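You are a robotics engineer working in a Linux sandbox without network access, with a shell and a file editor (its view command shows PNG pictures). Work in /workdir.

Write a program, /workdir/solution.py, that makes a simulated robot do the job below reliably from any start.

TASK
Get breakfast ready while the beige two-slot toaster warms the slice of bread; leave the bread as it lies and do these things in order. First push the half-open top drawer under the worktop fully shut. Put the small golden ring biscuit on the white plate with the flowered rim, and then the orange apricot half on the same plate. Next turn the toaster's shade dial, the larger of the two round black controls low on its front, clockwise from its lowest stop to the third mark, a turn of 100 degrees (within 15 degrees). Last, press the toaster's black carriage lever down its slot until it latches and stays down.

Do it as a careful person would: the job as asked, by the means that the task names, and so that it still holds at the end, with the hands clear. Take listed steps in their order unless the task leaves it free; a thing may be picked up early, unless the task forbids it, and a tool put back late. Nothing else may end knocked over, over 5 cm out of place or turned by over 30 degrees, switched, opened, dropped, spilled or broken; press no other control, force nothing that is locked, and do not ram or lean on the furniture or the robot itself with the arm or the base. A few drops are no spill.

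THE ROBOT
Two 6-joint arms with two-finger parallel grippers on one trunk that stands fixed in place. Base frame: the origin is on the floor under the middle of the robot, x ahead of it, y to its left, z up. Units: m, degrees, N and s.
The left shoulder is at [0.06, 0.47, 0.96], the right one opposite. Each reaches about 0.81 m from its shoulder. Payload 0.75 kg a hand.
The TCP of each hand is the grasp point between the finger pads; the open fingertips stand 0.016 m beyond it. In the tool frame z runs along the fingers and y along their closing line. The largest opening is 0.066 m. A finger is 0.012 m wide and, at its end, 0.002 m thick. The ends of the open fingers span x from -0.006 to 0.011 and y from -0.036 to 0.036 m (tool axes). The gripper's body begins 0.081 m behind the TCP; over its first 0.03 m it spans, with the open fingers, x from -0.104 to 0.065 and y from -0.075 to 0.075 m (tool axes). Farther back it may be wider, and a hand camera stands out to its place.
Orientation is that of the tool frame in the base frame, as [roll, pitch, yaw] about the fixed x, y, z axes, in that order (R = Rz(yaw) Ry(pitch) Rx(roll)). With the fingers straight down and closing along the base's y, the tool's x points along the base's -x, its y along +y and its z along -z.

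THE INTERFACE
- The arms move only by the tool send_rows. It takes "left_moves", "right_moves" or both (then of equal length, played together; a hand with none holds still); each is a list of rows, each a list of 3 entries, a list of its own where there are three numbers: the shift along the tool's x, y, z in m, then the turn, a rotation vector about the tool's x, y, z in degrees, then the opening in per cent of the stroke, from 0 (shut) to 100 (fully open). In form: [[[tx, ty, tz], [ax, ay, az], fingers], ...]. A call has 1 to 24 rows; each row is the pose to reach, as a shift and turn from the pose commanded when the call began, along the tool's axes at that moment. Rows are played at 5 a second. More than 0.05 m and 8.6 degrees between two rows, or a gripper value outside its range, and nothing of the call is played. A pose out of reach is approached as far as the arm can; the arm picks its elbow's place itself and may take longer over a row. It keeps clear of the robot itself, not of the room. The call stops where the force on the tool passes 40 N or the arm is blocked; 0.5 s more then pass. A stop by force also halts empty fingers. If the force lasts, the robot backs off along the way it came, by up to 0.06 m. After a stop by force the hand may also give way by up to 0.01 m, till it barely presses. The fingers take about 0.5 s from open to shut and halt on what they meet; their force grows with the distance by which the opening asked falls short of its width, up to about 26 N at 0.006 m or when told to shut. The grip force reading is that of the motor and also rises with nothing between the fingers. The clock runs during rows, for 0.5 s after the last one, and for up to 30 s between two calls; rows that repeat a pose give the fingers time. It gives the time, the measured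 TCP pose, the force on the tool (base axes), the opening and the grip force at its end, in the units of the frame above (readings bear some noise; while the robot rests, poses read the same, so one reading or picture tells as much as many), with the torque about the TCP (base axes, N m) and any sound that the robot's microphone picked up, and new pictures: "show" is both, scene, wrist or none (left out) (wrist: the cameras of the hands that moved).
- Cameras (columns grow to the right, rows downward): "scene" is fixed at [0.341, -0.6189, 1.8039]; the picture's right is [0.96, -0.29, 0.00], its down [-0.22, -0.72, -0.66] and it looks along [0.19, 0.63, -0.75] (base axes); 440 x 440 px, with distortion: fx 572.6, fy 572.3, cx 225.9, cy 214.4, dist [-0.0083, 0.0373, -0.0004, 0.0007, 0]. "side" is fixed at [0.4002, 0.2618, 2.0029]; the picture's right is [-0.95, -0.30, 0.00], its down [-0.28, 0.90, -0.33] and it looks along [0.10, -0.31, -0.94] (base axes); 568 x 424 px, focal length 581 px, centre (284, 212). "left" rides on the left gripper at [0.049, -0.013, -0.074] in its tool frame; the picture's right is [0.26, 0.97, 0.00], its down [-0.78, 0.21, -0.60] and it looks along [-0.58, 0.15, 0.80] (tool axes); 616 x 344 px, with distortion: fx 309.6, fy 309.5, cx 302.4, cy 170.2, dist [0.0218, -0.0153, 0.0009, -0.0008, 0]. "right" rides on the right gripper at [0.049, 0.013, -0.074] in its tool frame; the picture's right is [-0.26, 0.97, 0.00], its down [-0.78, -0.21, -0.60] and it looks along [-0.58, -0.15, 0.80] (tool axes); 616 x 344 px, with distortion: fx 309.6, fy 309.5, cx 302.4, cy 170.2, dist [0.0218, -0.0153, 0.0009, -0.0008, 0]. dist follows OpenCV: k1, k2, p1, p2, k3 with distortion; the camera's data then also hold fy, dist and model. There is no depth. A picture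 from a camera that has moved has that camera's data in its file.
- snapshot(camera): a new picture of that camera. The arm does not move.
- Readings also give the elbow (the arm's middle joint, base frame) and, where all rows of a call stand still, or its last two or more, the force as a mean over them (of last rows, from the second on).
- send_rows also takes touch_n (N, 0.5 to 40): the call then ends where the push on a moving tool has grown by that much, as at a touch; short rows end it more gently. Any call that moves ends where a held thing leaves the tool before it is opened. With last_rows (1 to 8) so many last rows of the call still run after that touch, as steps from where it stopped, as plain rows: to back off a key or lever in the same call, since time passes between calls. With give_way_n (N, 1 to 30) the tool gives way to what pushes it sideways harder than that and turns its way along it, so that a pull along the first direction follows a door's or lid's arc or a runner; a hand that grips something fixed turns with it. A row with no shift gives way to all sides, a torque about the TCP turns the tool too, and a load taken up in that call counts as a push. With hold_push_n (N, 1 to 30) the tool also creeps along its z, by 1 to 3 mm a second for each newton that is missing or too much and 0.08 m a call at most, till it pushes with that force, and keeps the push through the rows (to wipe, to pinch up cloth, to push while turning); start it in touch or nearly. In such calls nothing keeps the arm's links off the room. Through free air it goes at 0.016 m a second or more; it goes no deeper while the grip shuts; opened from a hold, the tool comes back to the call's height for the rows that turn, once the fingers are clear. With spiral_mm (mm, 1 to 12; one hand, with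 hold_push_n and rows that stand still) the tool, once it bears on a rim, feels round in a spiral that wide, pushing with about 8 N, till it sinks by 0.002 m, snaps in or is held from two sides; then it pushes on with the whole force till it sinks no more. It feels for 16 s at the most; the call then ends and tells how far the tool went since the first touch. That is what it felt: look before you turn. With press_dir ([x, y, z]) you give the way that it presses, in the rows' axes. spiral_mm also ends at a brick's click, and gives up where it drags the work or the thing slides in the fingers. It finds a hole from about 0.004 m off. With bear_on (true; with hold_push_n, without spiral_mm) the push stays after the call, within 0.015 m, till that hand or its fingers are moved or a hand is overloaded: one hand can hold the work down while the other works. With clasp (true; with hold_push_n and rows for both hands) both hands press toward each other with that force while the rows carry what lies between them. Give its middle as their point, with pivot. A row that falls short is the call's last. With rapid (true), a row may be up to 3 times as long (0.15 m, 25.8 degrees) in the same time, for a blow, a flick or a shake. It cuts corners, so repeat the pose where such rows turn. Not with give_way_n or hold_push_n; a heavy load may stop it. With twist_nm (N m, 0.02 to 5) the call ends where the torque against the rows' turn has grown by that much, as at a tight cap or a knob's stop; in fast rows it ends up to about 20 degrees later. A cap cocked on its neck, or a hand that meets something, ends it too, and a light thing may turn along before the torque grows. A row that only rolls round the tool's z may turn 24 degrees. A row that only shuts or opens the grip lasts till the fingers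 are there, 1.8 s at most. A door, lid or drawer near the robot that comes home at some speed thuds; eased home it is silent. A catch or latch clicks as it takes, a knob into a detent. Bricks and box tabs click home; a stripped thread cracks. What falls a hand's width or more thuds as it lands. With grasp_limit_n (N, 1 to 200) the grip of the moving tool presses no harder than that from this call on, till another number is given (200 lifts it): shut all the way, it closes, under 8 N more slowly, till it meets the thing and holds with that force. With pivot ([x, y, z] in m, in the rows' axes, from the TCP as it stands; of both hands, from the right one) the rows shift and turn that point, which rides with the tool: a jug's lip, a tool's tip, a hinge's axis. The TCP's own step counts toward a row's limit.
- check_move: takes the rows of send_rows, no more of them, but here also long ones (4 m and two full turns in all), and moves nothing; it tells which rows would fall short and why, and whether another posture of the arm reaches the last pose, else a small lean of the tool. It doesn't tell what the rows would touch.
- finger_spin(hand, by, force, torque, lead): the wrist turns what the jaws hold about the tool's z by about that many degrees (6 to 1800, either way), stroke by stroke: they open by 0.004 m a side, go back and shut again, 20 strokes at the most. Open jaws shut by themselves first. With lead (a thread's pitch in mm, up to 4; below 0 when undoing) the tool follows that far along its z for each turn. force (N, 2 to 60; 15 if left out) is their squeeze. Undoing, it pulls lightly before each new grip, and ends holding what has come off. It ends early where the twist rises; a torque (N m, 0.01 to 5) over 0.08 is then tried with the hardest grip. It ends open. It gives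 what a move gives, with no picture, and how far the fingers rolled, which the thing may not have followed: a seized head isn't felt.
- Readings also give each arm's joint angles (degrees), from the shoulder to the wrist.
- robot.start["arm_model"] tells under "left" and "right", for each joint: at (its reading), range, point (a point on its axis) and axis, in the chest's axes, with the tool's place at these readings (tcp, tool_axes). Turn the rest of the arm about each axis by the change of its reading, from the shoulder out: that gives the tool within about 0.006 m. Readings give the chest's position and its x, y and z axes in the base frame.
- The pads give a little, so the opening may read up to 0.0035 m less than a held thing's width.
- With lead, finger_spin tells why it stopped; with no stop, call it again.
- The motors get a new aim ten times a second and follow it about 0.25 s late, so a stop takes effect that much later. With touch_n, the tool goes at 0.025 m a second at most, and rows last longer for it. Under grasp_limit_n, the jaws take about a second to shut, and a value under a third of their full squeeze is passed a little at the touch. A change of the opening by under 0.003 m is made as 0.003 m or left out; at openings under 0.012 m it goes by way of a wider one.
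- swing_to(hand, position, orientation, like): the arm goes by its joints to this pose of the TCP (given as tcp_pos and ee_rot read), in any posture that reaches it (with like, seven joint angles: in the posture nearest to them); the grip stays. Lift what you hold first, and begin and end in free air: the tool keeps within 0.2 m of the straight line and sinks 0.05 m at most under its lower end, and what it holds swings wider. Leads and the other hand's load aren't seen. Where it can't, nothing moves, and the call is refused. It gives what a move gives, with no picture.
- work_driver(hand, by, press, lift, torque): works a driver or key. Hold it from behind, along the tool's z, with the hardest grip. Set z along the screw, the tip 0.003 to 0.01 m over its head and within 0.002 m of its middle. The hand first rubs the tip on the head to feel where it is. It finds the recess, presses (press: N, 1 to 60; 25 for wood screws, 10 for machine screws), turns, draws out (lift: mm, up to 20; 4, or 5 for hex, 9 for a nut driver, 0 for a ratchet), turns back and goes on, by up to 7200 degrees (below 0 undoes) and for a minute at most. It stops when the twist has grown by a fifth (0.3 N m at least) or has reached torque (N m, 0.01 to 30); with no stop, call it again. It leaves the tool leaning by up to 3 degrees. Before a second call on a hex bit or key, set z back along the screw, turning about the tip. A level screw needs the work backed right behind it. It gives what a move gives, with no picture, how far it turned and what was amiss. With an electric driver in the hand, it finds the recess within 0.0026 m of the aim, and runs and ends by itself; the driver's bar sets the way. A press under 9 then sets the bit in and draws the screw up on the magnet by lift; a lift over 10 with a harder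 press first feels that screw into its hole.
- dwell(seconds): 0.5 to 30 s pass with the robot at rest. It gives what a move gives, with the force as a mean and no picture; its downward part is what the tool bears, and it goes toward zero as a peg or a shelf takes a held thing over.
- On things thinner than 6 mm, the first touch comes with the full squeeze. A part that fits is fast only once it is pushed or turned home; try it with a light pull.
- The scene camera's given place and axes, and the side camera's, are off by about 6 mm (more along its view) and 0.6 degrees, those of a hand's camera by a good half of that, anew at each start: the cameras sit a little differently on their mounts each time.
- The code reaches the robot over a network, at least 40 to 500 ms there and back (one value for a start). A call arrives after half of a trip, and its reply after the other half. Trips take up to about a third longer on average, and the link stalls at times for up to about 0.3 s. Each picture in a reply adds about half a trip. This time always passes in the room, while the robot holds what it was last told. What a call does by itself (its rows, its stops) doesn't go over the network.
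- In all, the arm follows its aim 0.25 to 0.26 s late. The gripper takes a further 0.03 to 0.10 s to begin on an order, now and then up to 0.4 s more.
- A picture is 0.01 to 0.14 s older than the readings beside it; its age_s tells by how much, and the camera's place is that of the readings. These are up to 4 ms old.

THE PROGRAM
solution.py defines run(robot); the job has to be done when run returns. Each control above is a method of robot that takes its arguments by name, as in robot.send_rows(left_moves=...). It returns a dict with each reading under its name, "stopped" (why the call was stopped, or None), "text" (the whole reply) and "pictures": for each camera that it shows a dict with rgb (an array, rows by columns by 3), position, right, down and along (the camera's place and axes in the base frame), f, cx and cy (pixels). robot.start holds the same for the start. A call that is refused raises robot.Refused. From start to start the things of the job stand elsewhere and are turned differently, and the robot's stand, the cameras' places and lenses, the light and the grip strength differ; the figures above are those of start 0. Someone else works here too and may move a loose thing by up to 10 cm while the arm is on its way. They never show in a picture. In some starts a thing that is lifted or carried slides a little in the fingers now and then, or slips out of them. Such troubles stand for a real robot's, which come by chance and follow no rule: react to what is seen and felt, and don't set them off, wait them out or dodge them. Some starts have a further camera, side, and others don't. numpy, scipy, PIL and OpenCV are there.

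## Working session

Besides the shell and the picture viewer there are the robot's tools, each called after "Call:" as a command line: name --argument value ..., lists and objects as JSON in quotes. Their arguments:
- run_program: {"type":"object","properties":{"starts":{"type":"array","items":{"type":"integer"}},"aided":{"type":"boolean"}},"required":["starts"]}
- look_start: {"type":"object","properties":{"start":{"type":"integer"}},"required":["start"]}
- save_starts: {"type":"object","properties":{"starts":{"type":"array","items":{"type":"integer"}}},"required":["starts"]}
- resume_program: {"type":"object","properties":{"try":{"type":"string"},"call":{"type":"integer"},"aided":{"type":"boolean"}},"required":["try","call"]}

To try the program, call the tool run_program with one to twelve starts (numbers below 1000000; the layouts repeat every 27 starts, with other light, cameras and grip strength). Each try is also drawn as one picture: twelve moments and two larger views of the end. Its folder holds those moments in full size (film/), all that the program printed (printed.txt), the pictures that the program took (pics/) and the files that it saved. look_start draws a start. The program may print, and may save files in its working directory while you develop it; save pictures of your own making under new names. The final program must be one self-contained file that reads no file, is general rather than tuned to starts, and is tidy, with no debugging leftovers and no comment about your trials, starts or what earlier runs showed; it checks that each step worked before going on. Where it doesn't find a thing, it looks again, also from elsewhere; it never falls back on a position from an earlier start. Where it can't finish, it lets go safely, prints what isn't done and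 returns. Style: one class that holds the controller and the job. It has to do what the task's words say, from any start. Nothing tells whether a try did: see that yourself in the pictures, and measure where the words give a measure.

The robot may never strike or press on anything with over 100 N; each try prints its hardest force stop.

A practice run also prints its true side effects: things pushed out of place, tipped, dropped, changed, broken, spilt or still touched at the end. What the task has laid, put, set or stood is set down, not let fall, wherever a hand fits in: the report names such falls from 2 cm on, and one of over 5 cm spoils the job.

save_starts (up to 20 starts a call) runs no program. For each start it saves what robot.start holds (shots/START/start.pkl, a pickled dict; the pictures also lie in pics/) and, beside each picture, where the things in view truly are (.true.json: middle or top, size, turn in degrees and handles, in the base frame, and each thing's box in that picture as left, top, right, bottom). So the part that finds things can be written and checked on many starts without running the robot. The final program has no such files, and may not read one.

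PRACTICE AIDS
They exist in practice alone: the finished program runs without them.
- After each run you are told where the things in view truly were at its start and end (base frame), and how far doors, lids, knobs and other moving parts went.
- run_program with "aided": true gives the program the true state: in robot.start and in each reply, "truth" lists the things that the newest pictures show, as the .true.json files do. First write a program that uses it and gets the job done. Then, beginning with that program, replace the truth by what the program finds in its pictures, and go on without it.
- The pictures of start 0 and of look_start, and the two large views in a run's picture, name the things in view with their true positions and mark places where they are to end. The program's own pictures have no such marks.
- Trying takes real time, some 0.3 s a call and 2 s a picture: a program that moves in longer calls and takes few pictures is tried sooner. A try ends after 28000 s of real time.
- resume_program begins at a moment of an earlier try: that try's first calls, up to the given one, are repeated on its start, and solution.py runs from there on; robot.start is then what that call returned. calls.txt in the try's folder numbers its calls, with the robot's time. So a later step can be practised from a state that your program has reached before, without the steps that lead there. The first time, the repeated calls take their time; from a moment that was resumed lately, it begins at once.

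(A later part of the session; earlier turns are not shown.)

Call:
run_program --starts '[3012,3121,3230,3339,3448,3557,3666,3775,3884,3993,4102,4211]'

```text
start 3012: the program ran to its end; ended at 364 s after 285 calls; force stops 0; side effects: none; picture: runs/036_start3012/film.png
truly, at the start (base frame, m): top right sink run drawer middle [0.732, -0.206, 0.778], slid to 0.09 (shut 0.0, open 0.475); ring biscuit middle [0.635, 0.269, 0.915], turned 160.0 degrees; floral plate middle [0.66, 0.1, 0.92], turned 90.0 degrees; apricot half middle [0.613, -0.057, 0.918], turned -93.0 degrees; toaster browning dial middle [0.692, -0.15, 0.948], turned to 0.0 degrees (shut 0.0, open 250.0); toaster lever middle [0.801, -0.12, 1.036], slid to -0.0 (shut 0.0, open 0.076); tongs middle [0.635, 0.506, 0.925], turned 90.0 degrees
truly, at the end (base frame, m): top right sink run drawer middle [0.822, -0.206, 0.778], slid to 0.0 (shut 0.0, open 0.475); ring biscuit middle [0.643, 0.126, 0.92], turned 148.0 degrees; floral plate middle [0.66, 0.1, 0.92], turned 90.0 degrees; apricot half middle [0.648, 0.075, 0.923], turned -101.0 degrees; toaster browning dial middle [0.692, -0.15, 0.948], turned to 99.9 degrees (shut 0.0, open 250.0); toaster lever middle [0.801, -0.12, 0.961], slid to 0.0754 (shut 0.0, open 0.076); tongs middle [0.635, 0.506, 0.925], turned 90.0 degrees
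truly, parts that move: top right sink run drawer slides from 0 (shut) to 475 (open) mm: 90 at the start, 0 to 90 on the way, 0 at the end; toaster browning dial turns from 0 (shut) to 250 (open) degrees: 0 at the start, 0 to 99.9 on the way, 99.9 at the end; toaster lever slides from 0 (shut) to 76 (open) mm: -0 at the start, -0 to 76 on the way, 75.4 at the end; right hot plate heat dial turns from 210 (shut) to 0 (open) degrees: 210 at the start, 210 to 210 on the way, 210 at the end; waffle iron switch slides from 0 (shut) to 14 (open) mm: -0 at the start, -0 to -0 on the way, -0 at the end; toaster cancel button slides from 0 (shut) to 2 (open) mm: -0 at the start, -0 to -0 on the way, -0 at the end; waffle iron lid turns from 0 (shut) to 102 (open) degrees: -0 at the start, -0 to -0 on the way, -0 at the end; blender speed dial turns from 0 (shut) to 120 (open) degrees: 0 at the start, 0 to 0 on the way, 0 at the end
Breakfast is ready.

start 3121: the program ran to its end; ended at 401 s after 347 calls; force stops 4, the hardest at 40 N; side effects: none; picture: runs/036_start3121/film.png
truly, at the start (base frame, m): top right sink run drawer middle [0.732, -0.206, 0.778], slid to 0.09 (shut 0.0, open 0.475); ring biscuit middle [0.709, 0.264, 0.915], turned -180.0 degrees; floral plate middle [0.66, 0.1, 0.92], turned 90.0 degrees; apricot half middle [0.6, -0.112, 0.918], turned -50.0 degrees; toaster browning dial middle [0.692, -0.15, 0.948], turned to 0.0 degrees (shut 0.0, open 250.0); toaster lever middle [0.801, -0.12, 1.036], slid to -0.0 (shut 0.0, open 0.076); tongs middle [0.635, 0.506, 0.925], turned 90.0 degrees
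truly, at the end (base frame, m): top right sink run drawer middle [0.822, -0.206, 0.778], slid to 0.0 (shut 0.0, open 0.475); ring biscuit middle [0.647, 0.13, 0.92], turned 169.0 degrees; floral plate middle [0.66, 0.1, 0.92], turned 90.0 degrees; apricot half middle [0.646, 0.073, 0.923], turned -64.0 degrees; toaster browning dial middle [0.692, -0.15, 0.948], turned to 99.9 degrees (shut 0.0, open 250.0); toaster lever middle [0.801, -0.12, 0.961], slid to 0.0754 (shut 0.0, open 0.076); tongs middle [0.635, 0.506, 0.925], turned 90.0 degrees
truly, parts that move: top right sink run drawer slides from 0 (shut) to 475 (open) mm: 90 at the start, -0 to 90 on the way, 0 at the end; toaster browning dial turns from 0 (shut) to 250 (open) degrees: 0 at the start, 0 to 99.9 on the way, 99.9 at the end; toaster lever slides from 0 (shut) to 76 (open) mm: -0 at the start, -0 to 75.9 on the way, 75.4 at the end; right hot plate heat dial turns from 210 (shut) to 0 (open) degrees: 210 at the start, 210 to 210 on the way, 210 at the end; waffle iron switch slides from 0 (shut) to 14 (open) mm: -0 at the start, -0 to -0 on the way, -0 at the end; toaster cancel button slides from 0 (shut) to 2 (open) mm: -0 at the start, -0 to -0 on the way, -0 at the end; waffle iron lid turns from 0 (shut) to 102 (open) degrees: -0 at the start, -0 to -0 on the way, -0 at the end; blender speed dial turns from 0 (shut) to 120 (open) degrees: 0 at the start, 0 to 0 on the way, 0 at the end
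Breakfast is ready.

start 3230: the program ran to its end; ended at 364 s after 326 calls; force stops 2, the hardest at 40 N; side effects: none; picture: runs/036_start3230/film.png
truly, at the start (base frame, m): top right sink run drawer middle [0.732, -0.206, 0.778], slid to 0.09 (shut 0.0, open 0.475); ring biscuit middle [0.716, 0.329, 0.915], turned 45.0 degrees; floral plate middle [0.66, 0.1, 0.92], turned 90.0 degrees; apricot half middle [0.637, -0.138, 0.918], turned 17.0 degrees; toaster browning dial middle [0.692, -0.15, 0.948], turned to 0.0 degrees (shut 0.0, open 250.0); toaster lever middle [0.801, -0.12, 1.036], slid to -0.0 (shut 0.0, open 0.076); tongs middle [0.635, 0.506, 0.925], turned 90.0 degrees
truly, at the end (base frame, m): top right sink run drawer middle [0.822, -0.206, 0.778], slid to 0.0001 (shut 0.0, open 0.475); ring biscuit middle [0.638, 0.13, 0.92], turned 26.0 degrees; floral plate middle [0.66, 0.1, 0.92], turned 90.0 degrees; apricot half middle [0.658, 0.073, 0.923], turned 28.0 degrees; toaster browning dial middle [0.692, -0.15, 0.948], turned to 100.2 degrees (shut 0.0, open 250.0); toaster lever middle [0.801, -0.12, 0.961], slid to 0.0754 (shut 0.0, open 0.076); tongs middle [0.635, 0.506, 0.925], turned 90.0 degrees
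truly, parts that move: top right sink run drawer slides from 0 (shut) to 475 (open) mm: 90 at the start, 0.1 to 90 on the way, 0.1 at the end; toaster browning dial turns from 0 (shut) to 250 (open) degrees: 0 at the start, 0 to 100.6 on the way, 100.2 at the end; toaster lever slides from 0 (shut) to 76 (open) mm: -0 at the start, -0 to 76 on the way, 75.4 at the end; right hot plate heat dial turns from 210 (shut) to 0 (open) degrees: 210 at the start, 210 to 210 on the way, 210 at the end; waffle iron switch slides from 0 (shut) to 14 (open) mm: -0 at the start, -0 to -0 on the way, -0 at the end; toaster cancel button slides from 0 (shut) to 2 (open) mm: -0 at the start, -0 to -0 on the way, -0 at the end; waffle iron lid turns from 0 (shut) to 102 (open) degrees: -0 at the start, -0 to -0 on the way, -0 at the end; blender speed dial turns from 0 (shut) to 120 (open) degrees: 0 at the start, 0 to 0 on the way, 0 at the end
Breakfast is ready.

start 3339: the program ran to its end; ended at 349 s after 285 calls; force stops 0; side effects: none; picture: runs/036_start3339/film.png
truly, at the start (base frame, m): top right sink run drawer middle [0.732, -0.206, 0.778], slid to 0.09 (shut 0.0, open 0.475); ring biscuit middle [0.676, 0.284, 0.915], turned -128.0 degrees; floral plate middle [0.66, 0.1, 0.92], turned 90.0 degrees; apricot half middle [0.612, -0.088, 0.918], turned -147.0 degrees; toaster browning dial middle [0.692, -0.15, 0.948], turned to 0.0 degrees (shut 0.0, open 250.0); toaster lever middle [0.801, -0.12, 1.036], slid to -0.0 (shut 0.0, open 0.076); tongs middle [0.635, 0.506, 0.925], turned 90.0 degrees
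truly, at the end (base frame, m): top right sink run drawer middle [0.822, -0.206, 0.778], slid to 0.0001 (shut 0.0, open 0.475); ring biscuit middle [0.643, 0.127, 0.92], turned -141.0 degrees; floral plate middle [0.66, 0.1, 0.92], turned 90.0 degrees; apricot half middle [0.66, 0.074, 0.923], turned -139.0 degrees; toaster browning dial middle [0.692, -0.15, 0.948], turned to 100.2 degrees (shut 0.0, open 250.0); toaster lever middle [0.801, -0.12, 0.961], slid to 0.0754 (shut 0.0, open 0.076); tongs middle [0.635, 0.506, 0.925], turned 90.0 degrees
truly, parts that move: top right sink run drawer slides from 0 (shut) to 475 (open) mm: 90 at the start, 0.1 to 90 on the way, 0.1 at the end; toaster browning dial turns from 0 (shut) to 250 (open) degrees: 0 at the start, 0 to 100.7 on the way, 100.2 at the end; toaster lever slides from 0 (shut) to 76 (open) mm: -0 at the start, -0 to 76 on the way, 75.4 at the end; right hot plate heat dial turns from 210 (shut) to 0 (open) degrees: 210 at the start, 210 to 210 on the way, 210 at the end; waffle iron switch slides from 0 (shut) to 14 (open) mm: -0 at the start, -0 to -0 on the way, -0 at the end; waffle iron lid turns from 0 (shut) to 102 (open) degrees: -0 at the start, -0 to -0 on the way, -0 at the end; toaster cancel button slides from 0 (shut) to 2 (open) mm: -0 at the start, -0 to -0 on the way, -0 at the end; blender speed dial turns from 0 (shut) to 120 (open) degrees: 0 at the start, 0 to 0 on the way, 0 at the end
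Breakfast is ready.

start 3448: the program ran to its end; ended at 419 s after 324 calls; force stops 0; side effects: none; picture: runs/036_start3448/film.png
truly, at the start (base frame, m): top right sink run drawer middle [0.732, -0.206, 0.778], slid to 0.09 (shut 0.0, open 0.475); ring biscuit middle [0.679, 0.254, 0.915], turned 19.0 degrees; floral plate middle [0.66, 0.1, 0.92], turned 90.0 degrees; apricot half middle [0.656, -0.095, 0.918], turned 66.0 degrees; toaster browning dial middle [0.692, -0.15, 0.948], turned to 0.0 degrees (shut 0.0, open 250.0); toaster lever middle [0.801, -0.12, 1.036], slid to -0.0 (shut 0.0, open 0.076); tongs middle [0.635, 0.506, 0.925], turned 90.0 degrees
truly, at the end (base frame, m): top right sink run drawer middle [0.822, -0.206, 0.778], slid to 0.0 (shut 0.0, open 0.475); ring biscuit middle [0.643, 0.127, 0.92], turned 6.0 degrees; floral plate middle [0.66, 0.1, 0.92], turned 90.0 degrees; apricot half middle [0.693, 0.073, 0.923], turned 79.0 degrees; toaster browning dial middle [0.692, -0.15, 0.948], turned to 99.9 degrees (shut 0.0, open 250.0); toaster lever middle [0.801, -0.12, 0.961], slid to 0.0754 (shut 0.0, open 0.076); tongs middle [0.635, 0.506, 0.925], turned 90.0 degrees
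truly, parts that move: top right sink run drawer slides from 0 (shut) to 475 (open) mm: 90 at the start, 0 to 90 on the way, 0 at the end; toaster browning dial turns from 0 (shut) to 250 (open) degrees: 0 at the start, 0 to 99.9 on the way, 99.9 at the end; toaster lever slides from 0 (shut) to 76 (open) mm: -0 at the start, -0 to 76 on the way, 75.4 at the end; right hot plate heat dial turns from 210 (shut) to 0 (open) degrees: 210 at the start, 210 to 210 on the way, 210 at the end; waffle iron switch slides from 0 (shut) to 14 (open) mm: -0 at the start, -0 to -0 on the way, -0 at the end; toaster cancel button slides from 0 (shut) to 2 (open) mm: -0 at the start, -0 to -0 on the way, -0 at the end; waffle iron lid turns from 0 (shut) to 102 (open) degrees: -0 at the start, -0 to -0 on the way, -0 at the end; blender speed dial turns from 0 (shut) to 120 (open) degrees: 0 at the start, 0 to 0 on the way, 0 at the end
Breakfast is ready.

start 3557: the program ran to its end; ended at 339 s after 283 calls; force stops 0; side effects: none; picture: runs/036_start3557/film.png
truly, at the start (base frame, m): top right sink run drawer middle [0.732, -0.206, 0.778], slid to 0.09 (shut 0.0, open 0.475); ring biscuit middle [0.684, 0.327, 0.915], turned -80.0 degrees; floral plate middle [0.655, 0.118, 0.92], turned 0.0 degrees; apricot half middle [0.596, -0.088, 0.918], turned 48.0 degrees; toaster browning dial middle [0.692, -0.15, 0.948], turned to 0.0 degrees (shut 0.0, open 250.0); toaster lever middle [0.801, -0.12, 1.036], slid to -0.0 (shut 0.0, open 0.076); tongs middle [0.635, 0.506, 0.925], turned 90.0 degrees
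truly, at the end (base frame, m): top right sink run drawer middle [0.822, -0.206, 0.778], slid to 0.0001 (shut 0.0, open 0.475); ring biscuit middle [0.639, 0.146, 0.92], turned -97.0 degrees; floral plate middle [0.655, 0.118, 0.92], turned 0.0 degrees; apricot half middle [0.636, 0.092, 0.923], turned 64.0 degrees; toaster browning dial middle [0.692, -0.15, 0.948], turned to 100.2 degrees (shut 0.0, open 250.0); toaster lever middle [0.801, -0.12, 0.961], slid to 0.0754 (shut 0.0, open 0.076); tongs middle [0.635, 0.506, 0.925], turned 90.0 degrees
truly, parts that move: top right sink run drawer slides from 0 (shut) to 475 (open) mm: 90 at the start, 0.1 to 90 on the way, 0.1 at the end; toaster browning dial turns from 0 (shut) to 250 (open) degrees: 0 at the start, 0 to 100.6 on the way, 100.2 at the end; toaster lever slides from 0 (shut) to 76 (open) mm: -0 at the start, -0 to 76 on the way, 75.4 at the end; right hot plate heat dial turns from 210 (shut) to 0 (open) degrees: 210 at the start, 210 to 210 on the way, 210 at the end; waffle iron switch slides from 0 (shut) to 14 (open) mm: -0 at the start, -0 to -0 on the way, -0 at the end; toaster cancel button slides from 0 (shut) to 2 (open) mm: -0 at the start, -0 to -0 on the way, -0 at the end; waffle iron lid turns from 0 (shut) to 102 (open) degrees: -0 at the start, -0 to -0 on the way, -0 at the end; blender speed dial turns from 0 (shut) to 120 (open) degrees: 0 at the start, 0 to 0 on the way, 0 at the end
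Breakfast is ready.

start 3666: the program ran to its end; ended at 388 s after 322 calls; force stops 0; side effects: none; picture: runs/036_start3666/film.png
truly, at the start (base frame, m): top right sink run drawer middle [0.732, -0.206, 0.778], slid to 0.09 (shut 0.0, open 0.475); ring biscuit middle [0.623, 0.312, 0.915], turned -64.0 degrees; floral plate middle [0.66, 0.1, 0.92], turned 90.0 degrees; apricot half middle [0.607, -0.139, 0.918], turned 178.0 degrees; toaster browning dial middle [0.692, -0.15, 0.948], turned to 0.0 degrees (shut 0.0, open 250.0); toaster lever middle [0.801, -0.12, 1.036], slid to -0.0 (shut 0.0, open 0.076); tongs middle [0.635, 0.506, 0.925], turned 90.0 degrees
truly, at the end (base frame, m): top right sink run drawer middle [0.822, -0.206, 0.778], slid to 0.0 (shut 0.0, open 0.475); ring biscuit middle [0.638, 0.125, 0.92], turned -78.0 degrees; floral plate middle [0.66, 0.1, 0.92], turned 90.0 degrees; apricot half middle [0.671, 0.066, 0.923], turned 169.0 degrees; toaster browning dial middle [0.692, -0.15, 0.948], turned to 100.2 degrees (shut 0.0, open 250.0); toaster lever middle [0.801, -0.12, 0.961], slid to 0.0754 (shut 0.0, open 0.076); tongs middle [0.635, 0.506, 0.925], turned 90.0 degrees
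truly, parts that move: top right sink run drawer slides from 0 (shut) to 475 (open) mm: 90 at the start, 0 to 90 on the way, 0 at the end; toaster browning dial turns from 0 (shut) to 250 (open) degrees: 0 at the start, 0 to 100.7 on the way, 100.2 at the end; toaster lever slides from 0 (shut) to 76 (open) mm: -0 at the start, -0 to 76 on the way, 75.4 at the end; right hot plate heat dial turns from 210 (shut) to 0 (open) degrees: 210 at the start, 210 to 210 on the way, 210 at the end; waffle iron switch slides from 0 (shut) to 14 (open) mm: -0 at the start, -0 to -0 on the way, -0 at the end; toaster cancel button slides from 0 (shut) to 2 (open) mm: -0 at the start, -0 to -0 on the way, -0 at the end; waffle iron lid turns from 0 (shut) to 102 (open) degrees: -0 at the start, -0 to -0 on the way, -0 at the end; blender speed dial turns from 0 (shut) to 120 (open) degrees: 0 at the start, 0 to 0 on the way, 0 at the end
Breakfast is ready.

start 3775: the program ran to its end; ended at 355 s after 331 calls; force stops 0; side effects: none; picture: runs/036_start3775/film.png
truly, at the start (base frame, m): top right sink run drawer middle [0.732, -0.206, 0.778], slid to 0.09 (shut 0.0, open 0.475); ring biscuit middle [0.685, 0.303, 0.915], turned -70.0 degrees; floral plate middle [0.66, 0.1, 0.92], turned 90.0 degrees; apricot half middle [0.652, -0.109, 0.918], turned -87.0 degrees; toaster browning dial middle [0.692, -0.15, 0.948], turned to 0.0 degrees (shut 0.0, open 250.0); toaster lever middle [0.801, -0.12, 1.036], slid to -0.0 (shut 0.0, open 0.076); tongs middle [0.635, 0.506, 0.925], turned 90.0 degrees
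truly, at the end (base frame, m): top right sink run drawer middle [0.822, -0.206, 0.778], slid to 0.0 (shut 0.0, open 0.475); ring biscuit middle [0.645, 0.128, 0.92], turned -84.0 degrees; floral plate middle [0.66, 0.1, 0.92], turned 90.0 degrees; apricot half middle [0.651, 0.072, 0.923], turned -88.0 degrees; toaster browning dial middle [0.692, -0.15, 0.948], turned to 100.1 degrees (shut 0.0, open 250.0); toaster lever middle [0.801, -0.12, 0.961], slid to 0.0754 (shut 0.0, open 0.076); tongs middle [0.635, 0.506, 0.925], turned 90.0 degrees
truly, parts that move: top right sink run drawer slides from 0 (shut) to 475 (open) mm: 90 at the start, 0 to 90 on the way, 0 at the end; toaster browning dial turns from 0 (shut) to 250 (open) degrees: 0 at the start, 0 to 100.2 on the way, 100.1 at the end; toaster lever slides from 0 (shut) to 76 (open) mm: -0 at the start, -0 to 76 on the way, 75.4 at the end; right hot plate heat dial turns from 210 (shut) to 0 (open) degrees: 210 at the start, 210 to 210 on the way, 210 at the end; waffle iron switch slides from 0 (shut) to 14 (open) mm: -0 at the start, -0 to -0 on the way, -0 at the end; toaster cancel button slides from 0 (shut) to 2 (open) mm: -0 at the start, -0 to -0 on the way, -0 at the end; waffle iron lid turns from 0 (shut) to 102 (open) degrees: -0 at the start, -0 to -0 on the way, -0 at the end; blender speed dial turns from 0 (shut) to 120 (open) degrees: 0 at the start, 0 to 0 on the way, 0 at the end
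Breakfast is ready.

start 3884: the program ran to its end; ended at 345 s after 321 calls; force stops 0; side effects: none; picture: runs/036_start3884/film.png
truly, at the start (base frame, m): top right sink run drawer middle [0.732, -0.206, 0.778], slid to 0.09 (shut 0.0, open 0.475); ring biscuit middle [0.678, 0.256, 0.915], turned 127.0 degrees; floral plate middle [0.66, 0.1, 0.92], turned 90.0 degrees; apricot half middle [0.648, -0.103, 0.918], turned -73.0 degrees; toaster browning dial middle [0.692, -0.15, 0.948], turned to 0.0 degrees (shut 0.0, open 250.0); toaster lever middle [0.801, -0.12, 1.036], slid to -0.0 (shut 0.0, open 0.076); tongs middle [0.635, 0.506, 0.925], turned 90.0 degrees
truly, at the end (base frame, m): top right sink run drawer middle [0.822, -0.206, 0.778], slid to 0.0 (shut 0.0, open 0.475); ring biscuit middle [0.647, 0.127, 0.92], turned 121.0 degrees; floral plate middle [0.66, 0.1, 0.92], turned 90.0 degrees; apricot half middle [0.652, 0.071, 0.923], turned -91.0 degrees; toaster browning dial middle [0.692, -0.15, 0.948], turned to 99.7 degrees (shut 0.0, open 250.0); toaster lever middle [0.801, -0.12, 0.961], slid to 0.0754 (shut 0.0, open 0.076); tongs middle [0.635, 0.506, 0.925], turned 90.0 degrees
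truly, parts that move: top right sink run drawer slides from 0 (shut) to 475 (open) mm: 90 at the start, 0 to 90 on the way, 0 at the end; toaster browning dial turns from 0 (shut) to 250 (open) degrees: 0 at the start, 0 to 99.7 on the way, 99.7 at the end; toaster lever slides from 0 (shut) to 76 (open) mm: -0 at the start, -0 to 76 on the way, 75.4 at the end; right hot plate heat dial turns from 210 (shut) to 0 (open) degrees: 210 at the start, 210 to 210 on the way, 210 at the end; waffle iron switch slides from 0 (shut) to 14 (open) mm: -0 at the start, -0 to -0 on the way, -0 at the end; toaster cancel button slides from 0 (shut) to 2 (open) mm: -0 at the start, -0 to -0 on the way, -0 at the end; waffle iron lid turns from 0 (shut) to 102 (open) degrees: -0 at the start, -0 to -0 on the way, -0 at the end; blender speed dial turns from 0 (shut) to 120 (open) degrees: 0 at the start, 0 to 0 on the way, 0 at the end
Breakfast is ready.

start 3993: the program ran to its end; ended at 384 s after 329 calls; force stops 3, the hardest at 40 N; side effects: none; picture: runs/036_start3993/film.png
truly, at the start (base frame, m): top right sink run drawer middle [0.732, -0.206, 0.778], slid to 0.09 (shut 0.0, open 0.475); ring biscuit middle [0.714, 0.304, 0.915], turned -28.0 degrees; floral plate middle [0.66, 0.1, 0.92], turned 90.0 degrees; apricot half middle [0.622, -0.143, 0.918], turned 17.0 degrees; toaster browning dial middle [0.692, -0.15, 0.948], turned to 0.0 degrees (shut 0.0, open 250.0); toaster lever middle [0.801, -0.12, 1.036], slid to -0.0 (shut 0.0, open 0.076); tongs middle [0.635, 0.506, 0.925], turned 90.0 degrees
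truly, at the end (base frame, m): top right sink run drawer middle [0.822, -0.206, 0.778], slid to 0.0 (shut 0.0, open 0.475); ring biscuit middle [0.644, 0.126, 0.92], turned -44.0 degrees; floral plate middle [0.66, 0.1, 0.92], turned 90.0 degrees; apricot half middle [0.647, 0.073, 0.923], turned 15.0 degrees; toaster browning dial middle [0.692, -0.15, 0.948], turned to 99.9 degrees (shut 0.0, open 250.0); toaster lever middle [0.801, -0.12, 0.961], slid to 0.0754 (shut 0.0, open 0.076); tongs middle [0.635, 0.506, 0.925], turned 90.0 degrees
truly, parts that move: top right sink run drawer slides from 0 (shut) to 475 (open) mm: 90 at the start, 0 to 90 on the way, 0 at the end; toaster browning dial turns from 0 (shut) to 250 (open) degrees: 0 at the start, 0 to 99.9 on the way, 99.9 at the end; toaster lever slides from 0 (shut) to 76 (open) mm: -0 at the start, -0 to 76 on the way, 75.4 at the end; right hot plate heat dial turns from 210 (shut) to 0 (open) degrees: 210 at the start, 210 to 210 on the way, 210 at the end; waffle iron switch slides from 0 (shut) to 14 (open) mm: -0 at the start, -0 to -0 on the way, -0 at the end; toaster cancel button slides from 0 (shut) to 2 (open) mm: -0 at the start, -0 to -0 on the way, -0 at the end; waffle iron lid turns from 0 (shut) to 102 (open) degrees: -0 at the start, -0 to -0 on the way, -0 at the end; blender speed dial turns from 0 (shut) to 120 (open) degrees: 0 at the start, 0 to 0 on the way, 0 at the end
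Breakfast is ready.

start 4102: the program ran to its end; ended at 423 s after 337 calls; force stops 0; side effects: none; picture: runs/036_start4102/film.png
truly, at the start (base frame, m): top right sink run drawer middle [0.732, -0.206, 0.778], slid to 0.09 (shut 0.0, open 0.475); ring biscuit middle [0.638, 0.257, 0.915], turned 63.0 degrees; floral plate middle [0.66, 0.1, 0.92], turned 90.0 degrees; apricot half middle [0.596, -0.129, 0.918], turned 129.0 degrees; toaster browning dial middle [0.692, -0.15, 0.948], turned to 0.0 degrees (shut 0.0, open 250.0); toaster lever middle [0.801, -0.12, 1.036], slid to -0.0 (shut 0.0, open 0.076); tongs middle [0.635, 0.506, 0.925], turned 90.0 degrees
truly, at the end (base frame, m): top right sink run drawer middle [0.822, -0.206, 0.778], slid to 0.0 (shut 0.0, open 0.475); ring biscuit middle [0.644, 0.127, 0.92], turned 60.0 degrees; floral plate middle [0.66, 0.1, 0.92], turned 90.0 degrees; apricot half middle [0.65, 0.076, 0.923], turned 108.0 degrees; toaster browning dial middle [0.692, -0.15, 0.948], turned to 100.1 degrees (shut 0.0, open 250.0); toaster lever middle [0.801, -0.12, 0.961], slid to 0.0754 (shut 0.0, open 0.076); tongs middle [0.635, 0.506, 0.925], turned 90.0 degrees
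truly, parts that move: top right sink run drawer slides from 0 (shut) to 475 (open) mm: 90 at the start, 0 to 90 on the way, 0 at the end; toaster browning dial turns from 0 (shut) to 250 (open) degrees: 0 at the start, 0 to 100.3 on the way, 100.1 at the end; toaster lever slides from 0 (shut) to 76 (open) mm: -0 at the start, -0 to 76 on the way, 75.4 at the end; right hot plate heat dial turns from 210 (shut) to 0 (open) degrees: 210 at the start, 210 to 210 on the way, 210 at the end; waffle iron switch slides from 0 (shut) to 14 (open) mm: -0 at the start, -0 to -0 on the way, -0 at the end; toaster cancel button slides from 0 (shut) to 2 (open) mm: -0 at the start, -0 to -0 on the way, -0 at the end; waffle iron lid turns from 0 (shut) to 102 (open) degrees: -0 at the start, -0 to -0 on the way, -0 at the end; blender speed dial turns from 0 (shut) to 120 (open) degrees: 0 at the start, 0 to 0 on the way, 0 at the end
Breakfast is ready.

start 4211: the program ran to its end; ended at 385 s after 358 calls; force stops 1, the hardest at 40 N; side effects: none; picture: runs/036_start4211/film.png
truly, at the start (base frame, m): top right sink run drawer middle [0.732, -0.206, 0.778], slid to 0.09 (shut 0.0, open 0.475); ring biscuit middle [0.688, 0.286, 0.915], turned 120.0 degrees; floral plate middle [0.66, 0.1, 0.92], turned 90.0 degrees; apricot half middle [0.638, -0.149, 0.918], turned -71.0 degrees; toaster browning dial middle [0.692, -0.15, 0.948], turned to 0.0 degrees (shut 0.0, open 250.0); toaster lever middle [0.801, -0.12, 1.036], slid to -0.0 (shut 0.0, open 0.076); tongs middle [0.635, 0.506, 0.925], turned 90.0 degrees
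truly, at the end (base frame, m): top right sink run drawer middle [0.822, -0.206, 0.778], slid to 0.0 (shut 0.0, open 0.475); ring biscuit middle [0.647, 0.125, 0.92], turned 120.0 degrees; floral plate middle [0.66, 0.1, 0.92], turned 90.0 degrees; apricot half middle [0.694, 0.075, 0.923], turned -38.0 degrees; toaster browning dial middle [0.692, -0.15, 0.948], turned to 100.1 degrees (shut 0.0, open 250.0); toaster lever middle [0.801, -0.12, 0.961], slid to 0.0754 (shut 0.0, open 0.076); tongs middle [0.635, 0.506, 0.925], turned 90.0 degrees
truly, parts that move: top right sink run drawer slides from 0 (shut) to 475 (open) mm: 90 at the start, -0 to 90 on the way, 0 at the end; toaster browning dial turns from 0 (shut) to 250 (open) degrees: 0 at the start, 0 to 100.3 on the way, 100.1 at the end; toaster lever slides from 0 (shut) to 76 (open) mm: -0 at the start, -0 to 76 on the way, 75.4 at the end; right hot plate heat dial turns from 210 (shut) to 0 (open) degrees: 210 at the start, 210 to 210 on the way, 210 at the end; waffle iron switch slides from 0 (shut) to 14 (open) mm: -0 at the start, -0 to -0 on the way, -0 at the end; waffle iron lid turns from 0 (shut) to 102 (open) degrees: -0 at the start, -0 to -0 on the way, -0 at the end; toaster cancel button slides from 0 (shut) to 2 (open) mm: -0 at the start, -0 to -0 on the way, -0 at the end; blender speed dial turns from 0 (shut) to 120 (open) degrees: 0 at the start, 0 to 0 on the way, 0 at the end
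Breakfast is ready.
```

View /workdir/runs/036_start4211/film.png

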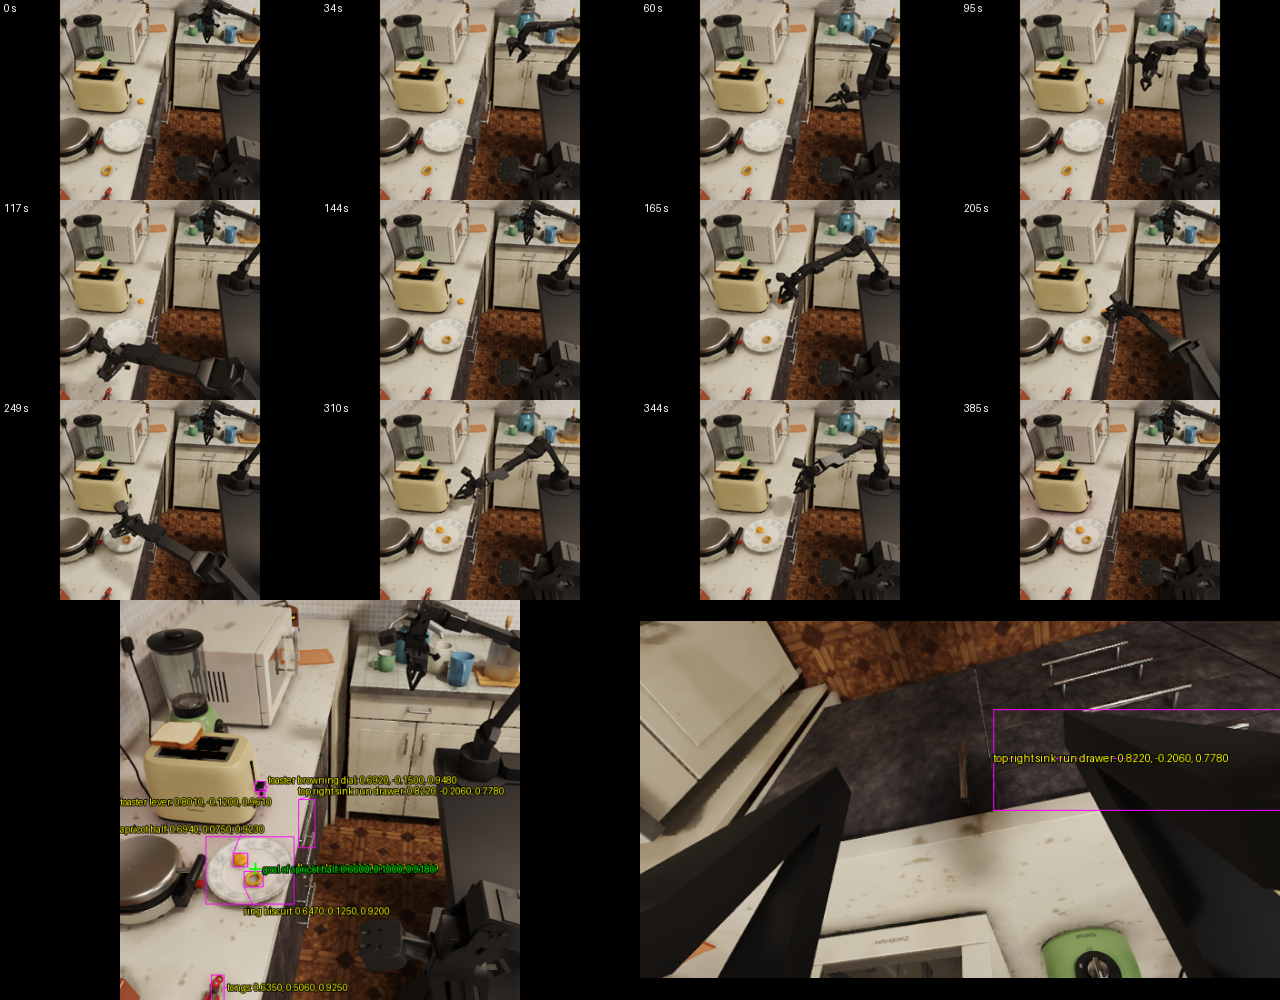

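```bash
cd /workdir/runs; for s in 3012 3121 3230 3339 3448 3557 3666 3775 3884 3993 4102 4211; do python3 - $s <<'EOF'
import sys,os,re
d=f'/workdir/runs/036_start{sys.argv[1]}'
names=sorted(os.listdir(d+'/pics'))
seq=[re.sub(r'\d+_|\.png|\.jpg','',n) for n in names if n.endswith(('.png','.jpg'))]
print(sys.argv[1],len(seq),''.join({'left':'L','right':'R','scene':'.','side':','}.get(x,'?') for x in seq))
EOF
done; ls 036_start4211/pics | head -8; cmp /workdir/solution.py 036_start4211/solution.py && echo same
```

```text
3012 65 LR.,LLLLLLLLLRRRRRRRRRRRRR..,LLL.,L.,...,LLL.,L.,.RRRRRRRRRRRRRRR
3121 83 LR.,LLLLLLLLLRRRRRRRRRRRRR..,LLL.,L.,...,LLL.,.,RRR.,R.,..,LLL.,L.,.RRRRRRRRRRRRRRR
3230 76 LR.,LLLLLLLLLRRRRRRRRRRRRR..,LLL.,L.,...,RRR.,R.,..,LLL.,L.,.RRRRRRRRRRRRRRR
3339 65 LR.,LLLLLLLLLRRRRRRRRRRRRR..,LLL.,L.,...,LLL.,L.,.RRRRRRRRRRRRRRR
3448 76 LR.,LLLLLLLLLRRRRRRRRRRRRR..,LLL.,L.,...,RRR.,R.,..,LLL.,L.,.RRRRRRRRRRRRRRR
3557 65 LR.,LLLLLLLLLRRRRRRRRRRRRR..,LLL.,L.,...,LLL.,L.,.RRRRRRRRRRRRRRR
3666 76 LR.,LLLLLLLLLRRRRRRRRRRRRR..,LLL.,L.,...,RRR.,R.,..,LLL.,L.,.RRRRRRRRRRRRRRR
3775 78 LR.,LLLLLLLLLRRRRRRRRRRRRR..,LLLLL.,L.,...,RRR.,R.,..,LLL.,L.,.RRRRRRRRRRRRRRR
3884 76 LR.,LLLLLLLLLRRRRRRRRRRRRR..,LLL.,L.,...,RRR.,R.,..,LLL.,L.,.RRRRRRRRRRRRRRR
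3993 76 LR.,LLLLLLLLLRRRRRRRRRRRRR..,LLL.,L.,...,RRR.,R.,..,LLL.,L.,.RRRRRRRRRRRRRRR
4102 83 LR.,LLLLLLLLLRRRRRRRRRRRRR..,LLL.,L.,...,LLL.,.,RRR.,R.,..,LLL.,L.,.RRRRRRRRRRRRRRR
4211 85 LR.,LLLLLLLLLRRRRRRRRRRRRR..,LLL.,L.,...,RRR.,R.,..,LLL.,L..,LLL.,L.,.RRRRRRRRRRRRRRR
000_left.json
000_left.png
000_right.json
000_right.png
000_scene.json
000_scene.png
000_side.json
000_side.png
same
```

```bash
cd /workdir/runs/036_start4211; ls pics | grep png | sed -n 48,70p | tr '\n' ' '; echo; sed -n 176,232p calls.txt | tr '\n' ';'; python3 - <<'EOF'
import os,cv2,numpy as np
n=sorted(x for x in os.listdir('pics') if x.endswith('.png'))
sel=n[50:68]
L=[x for x in sel if 'left' in x]; S=[x for x in sel if 'side' in x]
def tile(x,w=420,h=235):
    im=cv2.imread('pics/'+x)
    if 'side' in x: im=im[20:260,100:530]
    im=cv2.resize(im,(w,h)); cv2.putText(im,x,(4,16),0,0.55,(0,255,255),2); return im
ims=[tile(x) for x in sel if 'scene' not in x]
while len(ims)%3: ims.append(np.zeros_like(ims[0]))
cv2.imwrite('/workdir/dev/v4211.png',np.vstack([np.hstack(ims[i:i+3]) for i in range(0,len(ims),3)]))
EOF
```

```text
185_scene.png 186_side.png 198_scene.png 199_scene.png 200_side.png 203_left.png 206_left.png 209_left.png 210_scene.png 211_side.png 214_left.png 232_scene.png 233_scene.png 234_side.png 237_left.png 240_left.png 243_left.png 244_scene.png 245_side.png 248_left.png 261_scene.png 262_side.png 274_scene.png 
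176 186.6 s swing_to;177 187.6 s dwell;178 187.7 s snapshot;179 189.0 s swing_to;180 190.1 s dwell;181 190.2 s snapshot;182 191.8 s send_rows;183 192.9 s dwell;184 192.9 s snapshot;185 193.6 s snapshot;186 193.7 s snapshot;187 196.6 s send_rows;188 197.7 s dwell;189 197.7 s snapshot;190 199.8 s send_rows;191 201.5 s send_rows;192 202.5 s swing_to;193 205.2 s send_rows;194 206.0 s send_rows;195 208.1 s send_rows;196 208.8 s swing_to;197 209.6 s send_rows;198 210.4 s swing_to;199 211.3 s send_rows;200 213.1 s send_rows;201 214.9 s send_rows;202 215.7 s swing_to;203 216.7 s send_rows;204 218.8 s swing_to;205 218.9 s snapshot;206 219.3 s snapshot;207 219.5 s snapshot;208 221.3 s swing_to;209 222.4 s dwell;210 222.4 s snapshot;211 223.8 s swing_to;212 224.9 s dwell;213 224.9 s snapshot;214 226.6 s send_rows;215 227.6 s dwell;216 227.7 s snapshot;217 228.3 s snapshot;218 228.5 s snapshot;219 231.3 s send_rows;220 232.4 s dwell;221 232.5 s snapshot;222 234.3 s send_rows;223 235.9 s send_rows;224 236.7 s swing_to;225 239.7 s send_rows;226 240.9 s send_rows;227 242.5 s send_rows;228 243.3 s send_rows;229 245.2 s send_rows;230 246.0 s swing_to;231 248.0 s send_rows;232 248.8 s send_rows;
```

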